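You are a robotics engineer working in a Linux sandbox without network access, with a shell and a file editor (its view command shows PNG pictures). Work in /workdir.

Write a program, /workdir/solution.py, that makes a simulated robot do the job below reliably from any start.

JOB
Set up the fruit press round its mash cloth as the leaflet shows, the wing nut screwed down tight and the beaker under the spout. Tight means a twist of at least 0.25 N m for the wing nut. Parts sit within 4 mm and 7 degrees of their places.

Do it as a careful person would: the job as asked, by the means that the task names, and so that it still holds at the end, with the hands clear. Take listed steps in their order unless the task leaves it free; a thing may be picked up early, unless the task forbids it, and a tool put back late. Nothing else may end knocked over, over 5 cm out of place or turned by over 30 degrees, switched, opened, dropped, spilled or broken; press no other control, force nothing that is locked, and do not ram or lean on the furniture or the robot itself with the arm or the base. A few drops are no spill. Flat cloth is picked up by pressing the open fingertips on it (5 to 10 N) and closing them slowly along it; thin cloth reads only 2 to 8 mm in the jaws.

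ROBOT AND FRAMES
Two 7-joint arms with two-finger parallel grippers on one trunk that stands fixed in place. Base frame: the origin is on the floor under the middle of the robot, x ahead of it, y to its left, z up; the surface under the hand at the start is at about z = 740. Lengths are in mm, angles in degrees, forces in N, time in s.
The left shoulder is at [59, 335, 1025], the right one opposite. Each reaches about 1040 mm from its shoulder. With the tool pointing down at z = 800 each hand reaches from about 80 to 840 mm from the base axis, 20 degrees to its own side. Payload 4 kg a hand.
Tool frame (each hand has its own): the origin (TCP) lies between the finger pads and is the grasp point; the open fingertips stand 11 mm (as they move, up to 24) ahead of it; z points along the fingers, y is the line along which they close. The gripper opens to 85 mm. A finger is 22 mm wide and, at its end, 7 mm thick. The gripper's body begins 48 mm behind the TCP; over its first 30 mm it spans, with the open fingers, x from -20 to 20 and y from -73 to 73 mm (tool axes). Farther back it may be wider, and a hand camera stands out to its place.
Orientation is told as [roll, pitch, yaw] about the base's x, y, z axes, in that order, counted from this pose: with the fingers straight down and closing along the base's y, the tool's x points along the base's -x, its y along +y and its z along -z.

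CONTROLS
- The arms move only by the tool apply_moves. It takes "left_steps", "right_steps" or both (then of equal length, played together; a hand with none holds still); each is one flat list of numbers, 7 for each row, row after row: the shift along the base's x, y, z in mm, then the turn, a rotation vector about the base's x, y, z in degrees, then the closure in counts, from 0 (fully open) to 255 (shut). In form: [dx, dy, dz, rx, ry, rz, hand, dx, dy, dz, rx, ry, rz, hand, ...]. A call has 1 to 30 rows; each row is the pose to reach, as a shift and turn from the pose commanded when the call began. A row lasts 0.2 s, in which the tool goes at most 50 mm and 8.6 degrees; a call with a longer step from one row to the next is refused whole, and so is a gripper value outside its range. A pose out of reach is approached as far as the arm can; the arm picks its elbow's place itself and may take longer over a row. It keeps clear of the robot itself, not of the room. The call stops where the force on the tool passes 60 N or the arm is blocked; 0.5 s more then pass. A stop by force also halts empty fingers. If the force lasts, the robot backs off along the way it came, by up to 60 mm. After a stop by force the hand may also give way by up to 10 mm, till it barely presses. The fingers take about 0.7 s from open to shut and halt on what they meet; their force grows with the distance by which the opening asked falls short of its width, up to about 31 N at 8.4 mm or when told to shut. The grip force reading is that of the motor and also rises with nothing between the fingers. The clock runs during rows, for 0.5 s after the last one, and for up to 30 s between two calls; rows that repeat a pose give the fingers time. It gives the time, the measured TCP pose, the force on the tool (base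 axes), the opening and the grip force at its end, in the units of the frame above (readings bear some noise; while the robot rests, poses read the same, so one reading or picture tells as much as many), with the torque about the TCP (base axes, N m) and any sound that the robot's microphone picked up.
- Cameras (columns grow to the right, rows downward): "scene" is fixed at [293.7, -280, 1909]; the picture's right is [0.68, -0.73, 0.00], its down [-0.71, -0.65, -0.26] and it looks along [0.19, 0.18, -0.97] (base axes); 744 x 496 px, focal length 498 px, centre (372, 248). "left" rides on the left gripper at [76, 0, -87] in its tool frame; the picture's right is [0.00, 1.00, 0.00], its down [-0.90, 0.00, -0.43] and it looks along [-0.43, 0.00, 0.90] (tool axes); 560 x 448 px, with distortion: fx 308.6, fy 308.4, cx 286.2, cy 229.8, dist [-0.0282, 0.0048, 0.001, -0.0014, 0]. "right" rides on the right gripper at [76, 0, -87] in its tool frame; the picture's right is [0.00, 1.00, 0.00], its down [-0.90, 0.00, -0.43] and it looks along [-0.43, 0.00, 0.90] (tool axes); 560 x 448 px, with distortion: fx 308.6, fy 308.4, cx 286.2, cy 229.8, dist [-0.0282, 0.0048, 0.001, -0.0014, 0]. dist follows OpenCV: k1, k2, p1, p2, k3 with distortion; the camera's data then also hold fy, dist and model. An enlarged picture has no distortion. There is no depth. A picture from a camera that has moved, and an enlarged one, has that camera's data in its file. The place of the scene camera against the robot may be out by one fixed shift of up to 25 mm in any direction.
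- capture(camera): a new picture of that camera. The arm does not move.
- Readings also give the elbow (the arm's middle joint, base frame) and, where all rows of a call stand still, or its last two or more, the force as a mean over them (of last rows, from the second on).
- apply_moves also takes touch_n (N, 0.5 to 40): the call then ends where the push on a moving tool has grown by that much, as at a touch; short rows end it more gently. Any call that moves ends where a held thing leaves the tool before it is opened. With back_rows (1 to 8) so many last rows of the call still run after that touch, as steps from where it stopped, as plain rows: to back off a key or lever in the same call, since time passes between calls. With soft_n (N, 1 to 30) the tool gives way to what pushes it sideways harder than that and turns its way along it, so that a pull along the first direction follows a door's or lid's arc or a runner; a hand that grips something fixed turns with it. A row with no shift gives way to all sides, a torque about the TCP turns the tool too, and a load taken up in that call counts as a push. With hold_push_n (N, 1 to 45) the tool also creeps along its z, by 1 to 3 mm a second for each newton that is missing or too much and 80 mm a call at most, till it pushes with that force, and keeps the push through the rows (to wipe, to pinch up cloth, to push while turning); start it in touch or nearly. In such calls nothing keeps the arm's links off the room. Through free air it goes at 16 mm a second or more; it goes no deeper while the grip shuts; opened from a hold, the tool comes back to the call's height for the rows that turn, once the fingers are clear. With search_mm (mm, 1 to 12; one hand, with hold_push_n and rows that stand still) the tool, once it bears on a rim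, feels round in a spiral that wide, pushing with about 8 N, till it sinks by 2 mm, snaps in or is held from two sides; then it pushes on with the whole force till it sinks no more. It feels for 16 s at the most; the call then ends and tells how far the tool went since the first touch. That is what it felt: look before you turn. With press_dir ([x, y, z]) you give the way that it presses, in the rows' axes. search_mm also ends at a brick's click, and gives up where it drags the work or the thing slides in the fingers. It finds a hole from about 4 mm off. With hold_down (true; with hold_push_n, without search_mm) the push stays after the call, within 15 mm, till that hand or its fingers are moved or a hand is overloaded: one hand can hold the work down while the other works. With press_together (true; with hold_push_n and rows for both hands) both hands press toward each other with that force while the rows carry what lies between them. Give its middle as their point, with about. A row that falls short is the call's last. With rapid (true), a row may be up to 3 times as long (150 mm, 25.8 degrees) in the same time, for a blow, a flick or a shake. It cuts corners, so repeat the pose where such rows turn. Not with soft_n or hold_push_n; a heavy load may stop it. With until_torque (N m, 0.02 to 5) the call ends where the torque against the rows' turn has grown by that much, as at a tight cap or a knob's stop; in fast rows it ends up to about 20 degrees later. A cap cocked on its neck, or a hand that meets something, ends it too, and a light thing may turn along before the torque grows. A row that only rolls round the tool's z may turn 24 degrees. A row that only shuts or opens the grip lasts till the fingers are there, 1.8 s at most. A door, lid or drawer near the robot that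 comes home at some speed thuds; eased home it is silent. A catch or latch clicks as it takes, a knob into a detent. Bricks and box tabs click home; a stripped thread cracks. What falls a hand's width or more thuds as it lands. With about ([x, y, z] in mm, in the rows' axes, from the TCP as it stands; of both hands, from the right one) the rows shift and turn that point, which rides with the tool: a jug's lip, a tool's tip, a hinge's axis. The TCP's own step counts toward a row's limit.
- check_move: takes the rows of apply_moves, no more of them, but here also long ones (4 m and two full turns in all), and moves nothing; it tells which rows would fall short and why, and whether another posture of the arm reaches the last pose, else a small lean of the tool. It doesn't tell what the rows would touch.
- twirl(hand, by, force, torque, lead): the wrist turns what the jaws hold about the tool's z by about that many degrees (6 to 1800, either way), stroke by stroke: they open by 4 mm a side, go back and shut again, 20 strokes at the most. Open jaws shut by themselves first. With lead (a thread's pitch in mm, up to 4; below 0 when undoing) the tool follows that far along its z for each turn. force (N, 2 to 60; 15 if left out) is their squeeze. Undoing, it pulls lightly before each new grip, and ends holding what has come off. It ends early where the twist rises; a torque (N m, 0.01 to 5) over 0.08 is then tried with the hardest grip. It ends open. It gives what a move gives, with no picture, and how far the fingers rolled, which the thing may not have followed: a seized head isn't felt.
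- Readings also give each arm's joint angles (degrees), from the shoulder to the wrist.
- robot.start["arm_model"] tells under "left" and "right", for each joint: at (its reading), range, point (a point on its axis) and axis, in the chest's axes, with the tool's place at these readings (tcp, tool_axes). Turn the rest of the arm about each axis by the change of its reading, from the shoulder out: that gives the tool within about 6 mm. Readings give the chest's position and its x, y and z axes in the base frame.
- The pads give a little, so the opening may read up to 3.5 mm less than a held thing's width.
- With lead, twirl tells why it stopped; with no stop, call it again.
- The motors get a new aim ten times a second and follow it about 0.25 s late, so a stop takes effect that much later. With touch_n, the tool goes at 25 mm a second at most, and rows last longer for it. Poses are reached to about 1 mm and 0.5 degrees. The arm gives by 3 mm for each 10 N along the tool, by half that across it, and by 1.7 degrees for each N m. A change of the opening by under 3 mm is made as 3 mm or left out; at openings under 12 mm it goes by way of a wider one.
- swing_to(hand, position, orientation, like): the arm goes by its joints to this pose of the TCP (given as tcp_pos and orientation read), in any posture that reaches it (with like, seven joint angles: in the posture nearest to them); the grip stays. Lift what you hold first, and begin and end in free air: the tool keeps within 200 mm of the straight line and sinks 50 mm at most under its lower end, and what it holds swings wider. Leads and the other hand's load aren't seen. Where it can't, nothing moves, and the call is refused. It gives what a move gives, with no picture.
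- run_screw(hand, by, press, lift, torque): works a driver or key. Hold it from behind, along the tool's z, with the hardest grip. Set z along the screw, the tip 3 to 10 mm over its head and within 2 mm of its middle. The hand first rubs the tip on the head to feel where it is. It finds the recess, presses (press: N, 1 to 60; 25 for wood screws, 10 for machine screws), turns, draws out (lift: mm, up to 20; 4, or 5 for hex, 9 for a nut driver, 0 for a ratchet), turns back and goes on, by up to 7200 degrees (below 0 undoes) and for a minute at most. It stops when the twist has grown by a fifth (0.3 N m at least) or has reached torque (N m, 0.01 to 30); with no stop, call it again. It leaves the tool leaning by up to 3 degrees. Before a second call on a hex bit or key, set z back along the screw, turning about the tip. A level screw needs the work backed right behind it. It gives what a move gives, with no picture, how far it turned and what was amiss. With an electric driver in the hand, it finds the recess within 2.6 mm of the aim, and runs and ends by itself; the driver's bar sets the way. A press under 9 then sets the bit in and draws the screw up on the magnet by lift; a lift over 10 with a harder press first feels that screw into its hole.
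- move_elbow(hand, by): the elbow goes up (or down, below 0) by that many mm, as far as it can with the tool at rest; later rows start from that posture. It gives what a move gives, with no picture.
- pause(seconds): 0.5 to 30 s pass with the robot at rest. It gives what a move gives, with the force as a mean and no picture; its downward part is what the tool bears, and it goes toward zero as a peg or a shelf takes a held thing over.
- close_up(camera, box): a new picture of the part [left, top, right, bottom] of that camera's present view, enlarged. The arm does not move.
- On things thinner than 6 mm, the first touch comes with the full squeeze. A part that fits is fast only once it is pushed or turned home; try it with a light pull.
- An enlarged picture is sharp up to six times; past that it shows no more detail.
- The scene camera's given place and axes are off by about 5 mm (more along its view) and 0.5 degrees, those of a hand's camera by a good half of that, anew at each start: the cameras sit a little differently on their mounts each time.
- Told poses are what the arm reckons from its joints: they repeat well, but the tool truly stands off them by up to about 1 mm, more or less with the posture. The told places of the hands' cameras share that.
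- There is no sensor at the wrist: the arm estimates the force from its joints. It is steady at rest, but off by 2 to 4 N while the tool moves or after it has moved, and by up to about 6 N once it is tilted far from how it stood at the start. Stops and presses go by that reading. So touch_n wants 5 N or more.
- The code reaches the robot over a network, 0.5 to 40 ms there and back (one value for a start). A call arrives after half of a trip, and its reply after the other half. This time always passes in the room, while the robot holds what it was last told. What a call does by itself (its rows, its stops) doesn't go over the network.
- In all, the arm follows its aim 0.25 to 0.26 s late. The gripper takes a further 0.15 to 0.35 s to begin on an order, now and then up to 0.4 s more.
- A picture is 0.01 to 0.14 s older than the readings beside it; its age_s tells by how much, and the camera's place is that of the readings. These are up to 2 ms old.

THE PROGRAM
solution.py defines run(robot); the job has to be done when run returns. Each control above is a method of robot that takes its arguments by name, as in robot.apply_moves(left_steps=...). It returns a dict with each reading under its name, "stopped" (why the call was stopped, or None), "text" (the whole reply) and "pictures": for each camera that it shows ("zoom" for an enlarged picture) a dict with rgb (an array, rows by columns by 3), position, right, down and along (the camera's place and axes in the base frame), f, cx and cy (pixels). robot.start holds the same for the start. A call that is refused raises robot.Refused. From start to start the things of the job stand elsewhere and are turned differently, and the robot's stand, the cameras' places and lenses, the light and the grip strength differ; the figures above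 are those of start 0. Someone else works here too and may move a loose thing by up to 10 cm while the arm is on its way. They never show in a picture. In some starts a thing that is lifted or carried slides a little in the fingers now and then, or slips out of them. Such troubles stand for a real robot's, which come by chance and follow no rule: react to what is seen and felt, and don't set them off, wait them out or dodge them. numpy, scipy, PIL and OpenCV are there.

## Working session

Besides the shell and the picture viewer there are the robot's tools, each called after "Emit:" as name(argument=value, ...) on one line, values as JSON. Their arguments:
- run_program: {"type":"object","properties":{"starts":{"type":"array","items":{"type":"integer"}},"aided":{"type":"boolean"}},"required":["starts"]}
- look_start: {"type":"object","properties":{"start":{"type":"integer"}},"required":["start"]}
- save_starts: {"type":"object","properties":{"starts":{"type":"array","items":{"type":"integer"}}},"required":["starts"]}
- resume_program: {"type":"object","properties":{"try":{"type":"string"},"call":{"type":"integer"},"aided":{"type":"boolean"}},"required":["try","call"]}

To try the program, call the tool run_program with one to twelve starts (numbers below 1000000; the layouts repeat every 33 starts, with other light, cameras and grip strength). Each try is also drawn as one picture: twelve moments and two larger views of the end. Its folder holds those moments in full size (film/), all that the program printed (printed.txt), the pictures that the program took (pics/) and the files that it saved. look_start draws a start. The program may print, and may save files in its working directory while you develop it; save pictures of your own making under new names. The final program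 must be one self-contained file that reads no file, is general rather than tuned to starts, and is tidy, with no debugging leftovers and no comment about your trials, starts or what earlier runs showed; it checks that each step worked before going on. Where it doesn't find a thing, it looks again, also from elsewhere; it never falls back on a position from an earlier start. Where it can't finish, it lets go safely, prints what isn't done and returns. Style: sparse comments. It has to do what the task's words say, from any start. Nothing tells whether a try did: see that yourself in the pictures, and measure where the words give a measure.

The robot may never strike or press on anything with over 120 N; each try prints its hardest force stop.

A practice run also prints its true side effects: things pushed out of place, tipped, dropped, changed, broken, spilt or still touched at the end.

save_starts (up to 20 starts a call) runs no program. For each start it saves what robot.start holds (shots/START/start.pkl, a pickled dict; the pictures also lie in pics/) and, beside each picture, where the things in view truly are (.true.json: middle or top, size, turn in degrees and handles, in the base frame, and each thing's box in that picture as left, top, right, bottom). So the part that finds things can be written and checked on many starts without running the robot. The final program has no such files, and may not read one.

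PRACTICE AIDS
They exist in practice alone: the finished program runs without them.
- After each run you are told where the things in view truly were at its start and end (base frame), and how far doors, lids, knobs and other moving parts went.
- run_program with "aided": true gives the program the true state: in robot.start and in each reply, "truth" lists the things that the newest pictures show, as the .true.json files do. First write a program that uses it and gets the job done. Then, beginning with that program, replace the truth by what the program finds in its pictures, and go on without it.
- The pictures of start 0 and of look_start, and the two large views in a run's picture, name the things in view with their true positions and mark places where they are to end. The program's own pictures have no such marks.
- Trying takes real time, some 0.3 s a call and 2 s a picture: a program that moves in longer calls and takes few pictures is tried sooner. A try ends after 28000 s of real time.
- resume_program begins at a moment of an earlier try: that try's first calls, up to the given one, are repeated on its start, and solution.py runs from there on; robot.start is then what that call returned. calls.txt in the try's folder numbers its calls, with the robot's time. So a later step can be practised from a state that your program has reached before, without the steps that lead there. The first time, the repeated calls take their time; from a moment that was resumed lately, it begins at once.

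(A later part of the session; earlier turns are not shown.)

```bash
cd /workdir; sed -n '1,/Traceback/p' runs/013_start2/notes.txt | cut -c1-170 | head -120; ls runs/013_start2 | grep sk_ | tr '\n' ' '
```

```text
[31] MARK step
[31] === basket half left cost 0.6 width 7 lean 24 clock 63.0
[34] confirm basket half [ 0.13 -0.46 -0.04 -0.02  0.09  0.48] e0.81 c0.75
[37]   gripped gap 7.9 of 7 force [-0.4  1.3  1.2] off [-0.2   0.45  0.1  -0.33 -0.13 -0.05]
[40]   hold [-0.56  0.3   0.63  1.18  0.34 -0.53] e0.77/0.73 gap 7.9 f [ 0.8 -0.6 -0.1]
[43]   hold [-0.56  0.26  0.53  1.34  0.15 -0.47] e0.71/0.66 gap 7.9 f [-0.7 -0.5 -1.1]
[43]   assembly [-0.05 -0.11 -0.07 -0.01  0.15  0.04] e0.85
[46]   hold [-0.4   0.38  0.14  1.07  0.17 -0.71] e0.72/0.68 gap 7.9 f [-2.2  1.5 -1.6]
[46]   assembly [-0.11  0.67 -0.51 -0.17  0.08 -0.05] e0.87
[46]   line up [-0.18  1.03 -0.28  0.17  0.   -0.11] lag [ 0.26 -0.15  0.74  0.11 -0.13 -0.05]
[46] MARK lower
[47]   lowered:  left 0.8 force [-0.7 -1.2  5.3] lag [ 0.21 -0.19  1.79  0.03 -0.03  0.  ]
[48]   hold [-0.36  0.45  0.16  1.22  0.12 -0.64] e0.72/0.68 gap 7.9 f [-0.7 -1.2  5.3]
[48]   assembly [ 0.01  0.21 -0.74 -0.17  0.07 -0.03] e0.87
[48]   seat error [ 0.16  0.8  -1.22  0.02 -0.08 -0.11]
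[49]   let go: gap 13.3 force [ 0.2 -0.1  2.5] way [-11.91   0.3   56.76]
[51]   assembly [-0.14 -0.22 -0.52 -0.11  0.09  0.  ] e0.89
[51] VERIFY basket half [-0.93  0.65  1.66  0.39  0.17 -0.18] e0.69
[51] MARK step
[51] === basket half left cost 1.1 width 7 lean 16 clock 99.2
[53] confirm basket half [ 0.25  0.22 -0.13 -0.03 -0.03  0.11] e0.58 c0.80
[56]   gripped gap 7.2 of 7 force [-1.1 -0.8  2.2] off [ 0.27  0.59  0.28 -0.1   0.05  0.21]
[59]   hold [-0.11 -0.47 -0.21 -0.4  -0.33  0.12] e0.55/0.51 gap 7.2 f [-1.2  0.  -1. ]
[61]   hold [-0.26 -0.28  0.03  0.49  0.22  0.51] e0.57/0.53 gap 7.2 f [ 0.3 -0.7  1.2]
[61]   assembly [ 0.32 -0.15 -1.47 -0.01 -0.   -0.06] e0.76
[64]   hold [-0.19 -0.29 -0.16  0.43  0.15  0.42] e0.55/0.51 gap 7.2 f [-1.6 -0.1 -0.1]
[64]   assembly [-0.07  0.08 -1.56  0.04 -0.02  0.09] e0.75
[64]   line up [ 0.14  0.32 -0.26  0.12 -0.07  0.11] lag [ 0.52  0.17 -0.11 -0.04  0.04 -0.17]
[64] MARK lower
[65]   lowered:  left 2.5 force [-3.8  0.5  5.5] lag [ 0.36  0.57  3.54 -0.16  0.11 -0.28]
[67]   hold [-0.13 -0.18 -0.09  0.71  0.11  0.54] e0.55/0.51 gap 7.2 f [-0.2  0.9  0.3]
[67]   assembly [ 0.03 -0.06 -1.33  0.02 -0.01 -0.02] e0.73
[67]   line up [-0.07 -0.44  0.36 -0.27 -0.03  0.07] lag [-0.09 -0.23  0.24 -0.16  0.11 -0.28]
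[67] MARK lower
[68]   lowered: stopped in row 11  left 2.4 force [-1.  -2.4  2.3] lag [ 0.28  0.1  -0.    0.01  0.04  0.02]
[69]   hold [-0.   -0.35 -0.52  0.62 -0.17  0.56] e0.57/0.54 gap 7.6 f [-1.  -2.4  2.3]
[69]   assembly [-0.08 -0.07 -1.13  0.01 -0.01  0.06] e0.74
[69]   seat error [-0.54 -1.56 -1.99 -0.08  0.02 -0.11]
[70]   let go: gap 13.0 force [-1.  -2.6  2.2] way [-15.91   0.23  55.78]
[72]   assembly [ 0.18  0.17 -1.29 -0.06  0.03 -0.14] e0.71
[72] VERIFY basket half [-1.81 -0.01  2.7   0.09  1.17  0.37] e0.71
[72] MARK step
[72] === staple right cost 0.8 width 30 lean 8 clock 131.1
[76] confirm staple [ 0.11 -0.07 -0.49 -0.    0.   -0.14] e0.67 c0.44
[79]   gripped gap 29.9 of 30 force [ 0.2  0.5 -0.2] off [-0.44  0.29  0.56 -0.02  0.01  0.12]
[83]   hold [ 4.62 -0.07 -2.5  -0.16 -5.73 -0.13] e0.59/0.58 gap 29.9 f [ 0.3 -0.9  0.2]
[86]   hold [ 4.73 -0.16 -2.79 -0.19 -5.55  0.01] e0.81/0.76 gap 29.9 f [2.7 0.6 2.1]
[86]   assembly [ 0.45 -0.6  -0.81 -0.02  0.19  0.13] e0.75
[89]   hold [ 4.64 -0.32 -2.73 -0.44 -5.6  -0.2 ] e0.81/0.77 gap 29.9 f [-0.1 -0.1  0.4]
[89]   assembly [-0.13  0.22 -1.1   0.01  0.28 -0.03] e0.77
[89]   line up [-0.06  0.4  -0.18  0.41  0.04 -0.16] lag [ 0.25  0.49  0.05 -0.08 -0.02 -0.11]
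[89] MARK lower
[90]   lowered: stopped in row 14  left 5.0 force [-0.8  1.5  0.3] lag [-0.61  0.87 -0.    0.19 -0.24  0.02]
[93]   hold [ 4.28 -0.51 -2.25 -0.87 -5.55 -0.26] e0.78/0.76 gap 29.9 f [ 0.1  1.3 -0.7]
[93]   assembly [ 0.01  0.03 -1.04 -0.05  0.27 -0.07] e0.77
[93]   line up [ 0.52  0.05  0.68  0.32  0.14 -0.06] lag [-0.41  0.36  0.13  0.19 -0.24  0.02]
[93] MARK lower
[94]   lowered: stopped in row 13  left 4.6 force [ 1.1 -0.3  0.5] lag [ 0.03  0.36 -0.    0.16  0.02  0.05]
[97]   hold [ 4.39 -0.35 -2.33 -0.61 -5.61  0.01] e0.77/0.74 gap 29.9 f [ 0.5  0.8 -1.5]
[97]   assembly [ 0.42  0.25 -0.99 -0.09  0.42 -0.17] e0.75
[97]   line up [ 0.28  0.2   0.27 -0.37  0.    0.02] lag [ 0.11  0.96  0.04  0.26 -0.08  0.07]
[97] MARK lower
[98]   lowered: stopped in row 4 ( left 25.7 force [-0.3  0.2  0.4] lag [ 0.71  0.79 -0.    0.25 -0.39  0.06]
[101]   hold [ 4.49 -0.5  -2.43 -1.04 -5.7  -0.22] e0.79/0.75 gap 29.9 f [ 0.3  0.1 -1. ]
[101]   assembly [ 0.1   0.09 -1.18 -0.05  0.39  0.  ] e0.74
[101]   line up [-0.3   0.14 -0.43  0.49  0.03 -0.15] lag [-0.37  0.59 -0.63  0.25 -0.39  0.06]
[101] MARK lower
[102]   lowered: stopped in row 14  left 4.3 force [-0.5 -1.7  0.6] lag [ 0.31  0.49 -0.    0.04 -0.01  0.18]
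[105]   hold [ 4.31 -0.43 -2.39 -0.83 -5.61 -0.04] e0.80/0.78 gap 29.9 f [ 0.5  0.1 -0.1]
[105]   assembly [-0.07 -0.13 -0.96 -0.1   0.42  0.02] e0.73
[105]   line up [ 0.33  0.05 -0.04 -0.23  0.    0.14] lag [ 0.52  1.26  0.6   0.14 -0.11  0.2 ]
[105] MARK lower
[106]   lowered: stopped in row 5 ( left 25.9 force [ 0.2 -0.2  0.7] lag [ 0.68  1.19 -0.    0.37 -0.01  0.06]
[107] Traceback (most recent call last):
sk_034_confirm0.jpg sk_043_sight0.jpg sk_046_sight0.jpg sk_048_sight0.jpg sk_051_verify0.jpg sk_053_confirm0.jpg sk_061_sight0.jpg sk_064_sight0.jpg sk_067_sight0.jpg sk_069_sight0.jpg sk_072_verify0.jpg sk_076_confirm0.jpg sk_076_confirm1.jpg sk_086_sight0.jpg sk_086_sight1.jpg sk_089_sight0.jpg sk_089_sight1.jpg sk_093_sight0.jpg sk_093_sight1.jpg sk_097_sight0.jpg sk_097_sight1.jpg sk_101_sight0.jpg sk_101_sight1.jpg sk_105_sight0.jpg sk_105_sight1.jpg 
```

```bash
cd /workdir; ls; ls src dev runs; wc -l src/*.py
```

```text
dev
pics
runs
shots
solution.py
src
start0
dev:
b2.pkl
b3.pkl
base.py
bundle.py
calls.py
core.py
e1.py
e2.py
e3.py
e4.py
lib0.py
mk.sh
models0.py
mont.py
rec.py
rect.py
res.py
rv.py
sk.py
t_cal.py
t_find.py
t_plan.py
truth.py

runs:
002_start0
003_start0
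004_start0
005_start0
006_start0
007_start0
008_start2
009_start1
009_start10
009_start11
009_start2
010_start2
011_start2
012_start2
013_start2

src:
10_geom.py
20_parts.py
25_hand.py
30_view.py
35_fit.py
40_plan.py
45_places.py
50_rig.py
60_scene.py
70_handle.py
80_job.py
  178 src/10_geom.py
  162 src/20_parts.py
  125 src/25_hand.py
  172 src/30_view.py
  260 src/35_fit.py
  243 src/40_plan.py
   33 src/45_places.py
  126 src/50_rig.py
  151 src/60_scene.py
  152 src/70_handle.py
   45 src/80_job.py
 1647 total
```

```bash
cd /workdir; cat src/10_geom.py src/20_parts.py src/25_hand.py
```

```text
"""Sets up the fruit press: basket, staples, boards, blocks, plate, wing nut and beaker."""
import functools
import itertools
import re

import cv2
import numpy as np
from scipy.ndimage import map_coordinates
from scipy.spatial import ConvexHull
from scipy.spatial.transform import Rotation

TABLE = 740.0
FAR = 72.0
UP = np.array([0.0, 0.0, 1.0])
DOWNWARD = np.diag([-1.0, 1.0, -1.0])
np.set_printoptions(suppress=True, linewidth=200, precision=2)  # dev
note = print  # dev
sketch = mark = lambda *a, **k: None  # dev


# ---------------------------------------------------------------- poses (4 x 4, mm and degrees)

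def unit(v):
    v = np.asarray(v, float)
    return v / np.maximum(np.linalg.norm(v, axis=-1, keepdims=True), 1e-12)


def shift(x=0.0, y=0.0, z=0.0):
    T = np.eye(4)
    T[:3, 3] = x, y, z
    return T


def turn(x=0.0, y=0.0, z=0.0):
    T = np.eye(4)
    T[:3, :3] = Rotation.from_rotvec([x, y, z], degrees=True).as_matrix()
    return T


def inverse(T):
    out = np.eye(4)
    out[:3, :3] = T[:3, :3].T
    out[:3, 3] = -T[:3, :3].T @ T[:3, 3]
    return out


def apply(T, points):
    return np.asarray(points, float) @ T[:3, :3].T + T[:3, 3]


def difference(A, B):
    """Shift and rotation vector, in the base's axes, that take pose A to pose B."""
    return np.r_[B[:3, 3] - A[:3, 3], Rotation.from_matrix(B[:3, :3] @ A[:3, :3].T).as_rotvec(degrees=True)]


def moved(T, step):
    out = turn(*step[3:]) @ T
    out[:3, 3] = T[:3, 3] + step[:3]
    return out


def raised(T, dz):
    return shift(z=dz) @ T


def heading(T):
    return np.degrees(np.arctan2(T[1, 0], T[0, 0]))


def tilt(T):
    return np.degrees(np.arccos(np.clip(T[2, 2], -1, 1)))


def wrap(angle, period=360.0):
    return (angle + period / 2) % period - period / 2


def arc(radius, start=0.0, end=360.0, count=36, centre=(0.0, 0.0)):
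    a = np.radians(np.linspace(start, end, count, endpoint=end - start != 360))
    return np.c_[radius * np.cos(a), radius * np.sin(a)] + centre


def rectangle(x0, x1, y0, y1):
    return np.array([[x0, y0], [x1, y0], [x1, y1], [x0, y1]], float)


# ---------------------------------------------------------------- shapes

class Shape:
    """A rigid thing: samples of its edges, for fitting, and convex solids, for hiding and outlines."""

    def __init__(self, spacing=2.0):
        self.spacing = spacing
        self.rows, self.solids, self.paints = [], [], []

    def edge(self, a, b, n1, n2, soft=False):
        a, b = np.asarray(a, float), np.asarray(b, float)
        length = np.linalg.norm(b - a)
        count = max(1, int(round(length / self.spacing)))
        for s in (np.arange(count) + 0.5) / count:
            self.rows.append(np.r_[a + s * (b - a), unit(b - a), n1, n2, soft, length / count])

    def prism(self, outline, z0, z1, T=np.eye(4), paint=None, edges="tbs"):
        """Outline (anticlockwise; clockwise for a hole) drawn out along z, with top, bottom and side edges."""
        outline = np.asarray(outline, float)
        low, high = (apply(T, np.c_[outline, np.full(len(outline), z)]) for z in (z0, z1))
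        axis = T[:3, 2]
        normals = unit(np.cross(np.roll(low, -1, 0) - low, axis))
        for i in range(len(outline)):
            j = (i + 1) % len(outline)
            if "t" in edges:
                self.edge(high[i], high[j], normals[i], axis)
            if "b" in edges:
                self.edge(low[i], low[j], normals[i], -axis)
            if "s" in edges:
                self.edge(low[j], high[j], normals[i], normals[j], normals[i] @ normals[j] > 0.9)
        if paint:
            self.solid(np.r_[low, high], paint)

    def solid(self, corners, paint):
        self.solids.append(np.asarray(corners, float))
        self.paints.append(paint)

    def finish(self):
        rows = np.array(self.rows).reshape(-1, 14)
        self.points, self.tangents, self.n1, self.n2 = (rows[:, i:i + 3] for i in (0, 3, 6, 9))
        self.soft, self.lengths = rows[:, 12] > 0, rows[:, 13]
        planes = [np.unique(ConvexHull(s).equations.round(5), axis=0) for s in self.solids]
        self.planes = np.concatenate(planes)
        self.firsts = np.cumsum([0] + [len(p) for p in planes[:-1]])
        self.corners = np.concatenate(self.solids)
        ends = np.cumsum([len(s) for s in self.solids])
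        self.parts = [slice(end - len(s), end) for end, s in zip(ends, self.solids)]
        self.low, self.high = self.corners.min(0), self.corners.max(0)
        self.middle = (self.low + self.high) / 2
        self.radius = np.linalg.norm(self.corners - self.middle, axis=1).max()
        return self

    def hides(self, points, eye, margin=0.0):
        """Whether the solids, grown by margin, lie between these points and the eye (own frame)."""
        depth = points @ self.planes[:, :3].T + self.planes[:, 3] - margin
        rate = (eye - points) @ self.planes[:, :3].T
        t = -depth / np.where(np.abs(rate) < 1e-9, 1e-9, rate)
        enter = np.maximum.reduceat(np.where(rate <= -1e-9, t, 0.0), self.firsts, axis=1)
        leave = np.minimum.reduceat(np.where(rate > -1e-9, t, 1.0), self.firsts, axis=1)
        return (np.maximum(enter, 0) < np.minimum(leave, 1)).any(1)

    def field(self):
        """A grid of the distance to the solids, out to FAR, and its spacing."""
        step = max(1.5, self.radius / 65)
        grid = np.full(((self.high - self.low + 2 * FAR) / step).astype(int) + 2, FAR, np.float32)
        for corners, planes in zip(self.solids, np.split(self.planes.astype(np.float32), self.firsts[1:])):
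            first, last = (corners.min(0) - self.low) // step, (corners.max(0) - self.low + 2 * FAR) // step + 1
            box = tuple(slice(int(a), int(b)) for a, b in zip(first, last))
            x, y, z = ((axis * step + low - FAR).astype(np.float32) for axis, low in zip(np.ogrid[box], self.low))
            depth = functools.reduce(np.maximum, ((a * x + b * y) + (c * z + d) for a, b, c, d in planes))
            out = [np.maximum(np.maximum(c.min() - axis, axis - c.max()), 0) for axis, c in zip((x, y, z), corners.T)]
            beyond = np.sqrt(out[0] ** 2 + out[1] ** 2 + out[2] ** 2)
            grid[box] = np.minimum(grid[box], np.where(beyond > 0, np.maximum(depth, beyond), depth))
        return grid, step

    def distance(self, points):
        """A lower bound of the distance from the points (own frame) to the solids."""
        grid, step = self.field
        return map_coordinates(grid, ((points - self.low + FAR) / step).T, order=1, cval=FAR)

    def facing(self, eye):
        """Indices of the edge samples that an eye (own frame) can see."""
        sight = unit(eye - self.points)
        a, b = (sight * self.n1).sum(1), (sight * self.n2).sum(1)
        show = np.where(self.soft, a * b < 0, np.maximum(a, b) > 0.05)
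        show &= np.abs((sight * self.tangents).sum(1)) < 0.97
        index = np.flatnonzero(show)
        lifted = self.points[index] + 0.3 * unit(self.n1[index] + self.n2[index])
        return index[~self.hides(lifted, eye, -0.05)]


# ---------------------------------------------------------------- the parts (z up, origin at the bottom)

ON_EDGE = turn(x=90)
TRAY_FLOOR, CLOTH_TOP, SPINDLE_TOP = 78.0, 150.0, 246.0
LUG_HOLE, LUG_TOP = np.array([10.2, 76.0]), 84.0
NOTCH, BATTEN_TOP = 24.0, 26.0
BEAKER_SPOT = np.array([0.0, -126.5, 12.0])


def base_shape():
    """Origin on the spindle's axis; the spout points along -y."""
    shape = Shape(5.0)
    shape.prism(rectangle(-115, 115, -165, 110), 0, 12, paint="wood", edges="ts")
    for angle in (90, 210, 330):
        shape.prism(rectangle(78, 112, -12, 12), 12, 16, turn(z=angle), "red", edges="")
        shape.prism(rectangle(74, 96, -8, 8), 16, 74, turn(z=angle), "red", edges="")
    shape.prism(arc(94, count=24), 73, TRAY_FLOOR, paint="red", edges="")
    outer, inner = arc(97, -85, 265, 25), arc(92, -85, 265, 25)
    for k in range(24):
        shape.prism([inner[k], outer[k], outer[k + 1], inner[k + 1]], TRAY_FLOOR, 93, paint="red", edges="")
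    shape.prism(np.r_[arc(96.9, -85, 265, 61), arc(91.6, 265, -85, 61)], TRAY_FLOOR, 93, edges="t")
    shape.prism(rectangle(-9.5, 9.5, -112.5, -95), 75, 86, paint="red", edges="ts")
    shape.solid(np.r_[np.c_[arc(53.2, count=20), np.full(20, TRAY_FLOOR)], np.c_[arc(53.2, count=20), np.full(20, 138)],
                      np.c_[arc(47, count=20), np.full(20, CLOTH_TOP)]], "cloth")
    shape.spacing = 2.0
    shape.prism(arc(6.9, count=24), CLOTH_TOP, SPINDLE_TOP - 3, paint="steel", edges="s")
    shape.prism(arc(5.2, count=16), SPINDLE_TOP - 3, SPINDLE_TOP + 0.4, paint="steel", edges="t")
    return shape.finish()


def basket_shape():
    """Origin on the basket's axis; the middle stave stands on +x."""
    shape = Shape(3.0)
    for k in range(-3, 4):
        shape.prism(rectangle(56.3, 63.1, -10.4, 10.4), 0, 92, turn(z=25.2 * k), "wood")
    hoop = arc(63.9, -86, 86, 15)
    for z0, z1 in ((12, 26), (69, 83)):
        for a, b in zip(hoop, hoop[1:]):
            shape.prism([0.98 * a, a, b, 0.98 * b], z0, z1, paint="steel", edges="")
            for z, way in ((z0, -UP), (z1, UP)):
                shape.edge(np.r_[a, z], np.r_[b, z], np.r_[unit(a + b), 0], way)
    shape.spacing = 1.5
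    for k in (1, -1):
        shape.prism(rectangle(2.3, 18.4, *sorted((63 * k, 84 * k))), 73.2, LUG_TOP, paint="steel")
        shape.prism(arc(2.8, count=12, centre=LUG_HOLE * [1, k])[::-1], 73.2, LUG_TOP, edges="t")
    return shape.finish()


def add_bar(shape, z0, z1, notched_below, T):
    top = [(40, z1), (33.5, z1), (32, z1 - 3), (16, z1 - 3), (14.5, z1)]
    top += [(-x, z) for x, z in top[::-1]]
    bottom = [(-x, z0 + z1 - z) for x, z in top] if notched_below else [(-40, z0), (40, z0)]
    shape.prism(bottom + top, -7, 7, T @ ON_EDGE)
    shape.prism(rectangle(-40, 40, z0 + 3 * notched_below, z1 - 3), -7, 7, T @ ON_EDGE, "wood", edges="")
    for x0, x1 in ((-40, -33.5), (-14.5, 14.5), (33.5, 40)):
        shape.prism(rectangle(x0, x1, z0, z1), -7, 7, T @ ON_EDGE, "wood", edges="")


def board_shape():
    """Origin at the middle of the full disc; the round side is +x."""
    shape = Shape(2.0)
    rim = arc(55, -89.5, 89.5, 25)
    shape.prism(np.r_[rim, [(0.4, 8), (7.8, 8), (7.8, -8), (0.4, -8)]], 0, 11.8)
    shape.prism(arc(55, -81.8, 81.8, 15), 0, 11.8, paint="wood", edges="")
    for k in (1, -1):
        shape.prism(rectangle(0.4, 8, *sorted((8 * k, 54.5 * k))), 0, 11.8, paint="wood", edges="")
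    add_bar(shape, 11.8, BATTEN_TOP, False, shift(NOTCH) @ turn(z=90))
    return shape.finish()


def block_shape():
    shape = Shape(1.5)
    add_bar(shape, 0, 20, True, np.eye(4))
    return shape.finish()


def plate_shape():
    shape = Shape()
    shape.prism(arc(37, count=48), 0, 8, paint="red")
    shape.prism(arc(15, count=32), 8, 20, paint="red")
    shape.prism(arc(7.8, count=24)[::-1], 0, 20, edges="t")
    return shape.finish()


def nut_shape():
    shape = Shape(1.2)
    shape.prism(arc(13.8, count=32), 0, 18, paint="dark")
    shape.prism(arc(8.4, count=24)[::-1], 0, 18, edges="t")
    for angle in (0, 180):
        wing = [(12.5, 3.8), (35.4, 9.4), (39.5, 25.7), (31, 29.5), (12.5, 16)]
        shape.prism(wing, -3.85, 3.85, turn(z=angle) @ ON_EDGE, "dark")
    return shape.finish()


def staple_shape():
    """Origin under the middle of the head."""
    shape = Shape(0.8)
    shape.prism(rectangle(-15, 15, -3, 3), 0, 16, paint="green")
    for x in (-10, 10):
        shape.prism(arc(2.0, count=16, centre=(x, 0)), -22, 0, paint="steel", edges="s")
    return shape.finish()


def box_shape(outline, height, spacing=100.0):
    shape = Shape(spacing)
    shape.prism(outline, 0, height, paint="wood")
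    return shape.finish()


def beaker_shape():
    shape = Shape()
    shape.prism(arc(24.6, count=36), 0, 49, paint="white", edges="bs")
    outer, inner = arc(25, count=18), arc(21.5, count=18)
    for k in range(18):
        shape.prism([inner[k - 1], outer[k - 1], outer[k], inner[k]], 49, 52, paint="blue", edges="")
    shape.prism(arc(25), 49, 52, edges="tb")
    shape.prism(arc(21.5)[::-1], 49, 52, edges="t")
    return shape.finish()


def leaflet_shape():
    """Origin at the middle of the sheet's lower edge; it leans back along +x."""
    shape = Shape(8.0)
    shape.prism(rectangle(0, 3, -212, 212), 0, 299, turn(y=30), "paper")
    return shape.finish()


class Kind:
    """A sort of thing: its shape, telling colours, the turn after which it looks the same, and its count."""

    def __init__(self, name, shape, paints, period, count, least_area, least_score=0.3):
        self.name, self.shape, self.paints = name, shape, paints
        self.period, self.count, self.least_area, self.least_score = period, count, least_area, least_score
        self.upright = shift(z=-shape.low[2])


BASE = Kind("press base", base_shape(), ["red", "wood"], 360, 1, 6000)
LEAFLET = Kind("leaflet", leaflet_shape(), ["paper"], 360, 1, 15000, 0.12)
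BASKET = Kind("basket half", basket_shape(), ["wood"], 360, 2, 1200)
HOLDER = Kind("staple block", box_shape(rectangle(-58, 58, -20, 20), 30, 2.5), ["wood"], 180, 1, 2000)
BOARD = Kind("half board", board_shape(), ["wood"], 360, 2, 2000)
BLOCK = Kind("notched block", block_shape(), ["wood"], 180, 4, 500)
PLATE = Kind("pressure plate", plate_shape(), ["red"], 15, 1, 1500)
BEAKER = Kind("beaker", beaker_shape(), ["blue"], 15, 1, 60)
NUT = Kind("wing nut", nut_shape(), ["dark"], 180, 1, 300, 0.18)
STAPLE = Kind("staple", staple_shape(), ["green"], 180, 2, 60, 0.2)
UNSEEN = Kind("whatever stands on the table", box_shape(rectangle(380, 1200, -800, 800), 265), [], 360, 0, 0)
LOOSE = (BASKET, HOLDER, BOARD, PLATE, BLOCK, BEAKER, NUT)


class Thing:
    def __init__(self, kind, pose):
        self.kind, self.shape, self.pose = kind, kind.shape, pose
        self.place = None


def likenesses(kind):
    """The turns of a part after which it looks the same."""
    turns = [turn(z=yaw) for yaw in range(0, 360, kind.period)]
    return turns + [T @ shift(z=20) @ turn(x=180) for T in turns] if kind is BLOCK else turns


# ---------------------------------------------------------------- the robot's own geometry

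SHOULDER = np.array([60.0, 330.0, 1024.7])
UPPER_ARM, FOREARM, HAND_LENGTH = 421.0, 314.3, 309.5
LENS = np.array([76.0, 0.0, -87.0])
LENS_TILT = 25.5
OPEN = 85.2
SIDES = {"left": 1, "right": -1}


def fingertip(gap):
    """How far the fingertips stand ahead of the TCP at this opening."""
    return np.sqrt(57.0 ** 2 - (37.0 - (OPEN - gap) / 2) ** 2) - 32.4


def finger_outlines(gap):
    """Outlines in the tool's (y, z), with their half widths along x, of one finger's pieces."""
    y, z = gap / 2, fingertip(gap)
    swing = np.radians(45.0 * (OPEN - gap) / OPEN - 7)
    knuckle = np.array([30.6 + 31.7 * np.cos(swing), -83.0 + 31.7 * np.sin(swing)])
    joint = np.array([y + 6.0, z - 44.0])
    return [(rectangle(y, y + 7, z - 37.5, z), 11.0),
            (rectangle(y + 7, y + 13.5, z - 42, z - 6.5), 8.5),
            (np.array([(y + 13.5, z - 39), (y + 13.5, z - 54), (y + 28, z - 54), (y + 28, z - 44.5)]), 13.5),
            (np.r_[arc(6.5, count=8, centre=(y + 25, z - 50)), arc(6.5, count=8, centre=knuckle)], 13.5),
            (np.r_[arc(6.0, count=8, centre=joint), arc(6.0, count=8, centre=(13, -77))], 15.5)]


@functools.lru_cache(maxsize=None)
def gripper_shape(gap):
    """The fingers as the hand's own camera sees them."""
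    shape = Shape(1.5)
    for side in (0, 180):
        frame = turn(z=side) @ turn(z=90) @ turn(x=90)
        for outline, half in finger_outlines(gap):
            shape.prism(outline, -half, half, frame, "dark", edges="")
    shape.prism(rectangle(-20, 20, -38, 38), -100, -48, paint="dark", edges="")
    return shape.finish()


@functools.lru_cache(maxsize=None)
def gripper_balls(gap):
    """Balls (x, y, z, radius) in the tool's frame that stand for the hand, its camera and the wrist."""
    balls = []
    for outline, half in finger_outlines(gap):
        ring = outline[ConvexHull(outline).vertices]
        for a, b in zip(ring, np.roll(ring, -1, 0)):
            for s in np.arange(0, 1, 1 / np.ceil(np.linalg.norm(b - a) / 8)):
                y, z = a + s * (b - a)
                balls += [(x, k * y, z, 0) for x in (-half, 0, half) for k in (1, -1)]
    for z, width, half in ((-54, 18, 13.5), (-66, 27, 13.5), (-78, 35, 13.5), (-92, 32, 10)):
        balls += [(x, y, z, 6) for x in (-half, half) for y in np.linspace(-width, width, 7)]
    balls += [(x, y, -108, 9) for x, y in arc(29, count=12)]
    balls += [(-44, y, z, 13) for y in (-7, 7) for z in (-93, -116)]
    balls += [(82, 0, -100, 22), (55, 0, -116, 9), (60, -22, -160, 28), (60, 22, -160, 28)]
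    balls += [(0, 0, -z, 42) for z in range(140, 320, 28)]
    return np.array(balls, float)


def posture(side, poses):
    """Wrist distance, the last three joint angles and the elbow for these tool poses, elbow up."""
    mirror = np.array([1.0, side, 1.0])
    axes = poses[..., :3, :3] * mirror[:, None] * mirror
    wrist = poses[..., :3, 3] * mirror - HAND_LENGTH * axes[..., 2] - SHOULDER
    span = np.linalg.norm(wrist, axis=-1)
    out = unit(wrist)
    rise = unit(UP - out[..., 2:] * out)
    cos = np.clip((UPPER_ARM ** 2 + span ** 2 - FOREARM ** 2) / (2 * UPPER_ARM * span), -1, 1)[..., None]
    elbow = UPPER_ARM * (cos * out + np.sqrt(1 - cos ** 2) * rise)
    fore, hinge = unit(wrist - elbow), np.cross(rise, out)
    local = np.stack([np.cross(hinge, fore), hinge, fore], -2) @ (axes * [-1, -1, 1])
    roll = np.degrees(np.arctan2(local[..., 1, 2], local[..., 0, 2]))
    bend = np.degrees(np.arccos(np.clip(local[..., 2, 2], -1, 1)))
    spin = np.degrees(np.arctan2(local[..., 2, 1], -local[..., 2, 0]))
    return span, roll, bend, spin, (elbow + SHOULDER) * mirror


def strain(side, poses, in_passing=False):
    """Zero for a pose that comes easily to the arm, one at the edge of what it should be asked."""
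    span, roll, bend, spin, _ = posture(side, poses)
    terms = [(span - 660) / 58, (310 - span) / 40, (bend - 100) / 12, (35 - bend) / 20, (np.abs(roll) - 70) / 35]
    if in_passing:
        return np.maximum(np.max(terms, axis=0), 0) / 1.12
    return np.maximum(np.max(terms + [(np.abs(spin) - 140) / 27], axis=0), 0)


def bearing(side, position):
    return np.degrees(np.arctan2(position[..., 1] - side * SHOULDER[1], position[..., 0] - SHOULDER[0]))


def to_course(side, pose, last_joint=None):
    """Position, spin and lean of a pose; the spin counts from the wrist's stop, so blends never cross it."""
    pointing = pose[:3, 2]
    lean = Rotation.from_rotvec(unit(np.cross(-UP, pointing)) * np.arccos(np.clip(-pointing[2], -1, 1)))
    yaw = heading(lean.inv().as_matrix() @ pose[:3, :3] @ DOWNWARD)
    rough = 180 - side * (posture(side, pose)[3] if last_joint is None else last_joint)
    spin = rough + wrap(yaw - bearing(side, pose[:3, 3]) - rough)
    return np.r_[pose[:3, 3], spin, (lean.as_rotvec(degrees=True) @ turn(z=yaw)[:3, :3])[:2]]


def from_course(side, courses):
    courses = np.atleast_2d(courses)
    yaw = courses[:, 3] + bearing(side, courses[:, :3])
    turns = (Rotation.from_rotvec(yaw[:, None] * UP, degrees=True)
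             * Rotation.from_rotvec(np.c_[courses[:, 4:], np.zeros(len(courses))], degrees=True))
    poses = np.tile(np.eye(4), (len(courses), 1, 1))
    poses[:, :3, :3] = turns.as_matrix() @ DOWNWARD
    poses[:, :3, 3] = courses[:, :3]
    return poses


def tool_pose(position, yaw, pitch=0.0):
    pose = shift(*position) @ turn(z=yaw) @ turn(y=pitch)
    pose[:3, :3] = pose[:3, :3] @ DOWNWARD
    return pose


def viewpoint(target, distance, yaw, elevation, above_centre=8.0):
    """The tool pose whose camera looks at the target from this distance, heading and elevation."""
    pose = tool_pose((0, 0, 0), yaw, LENS_TILT - 90 + elevation - above_centre)
    eye = target - distance * (turn(z=yaw) @ turn(y=elevation))[:3, 0]
    pose[:3, 3] = eye - pose[:3, :3] @ LENS
    return pose
```

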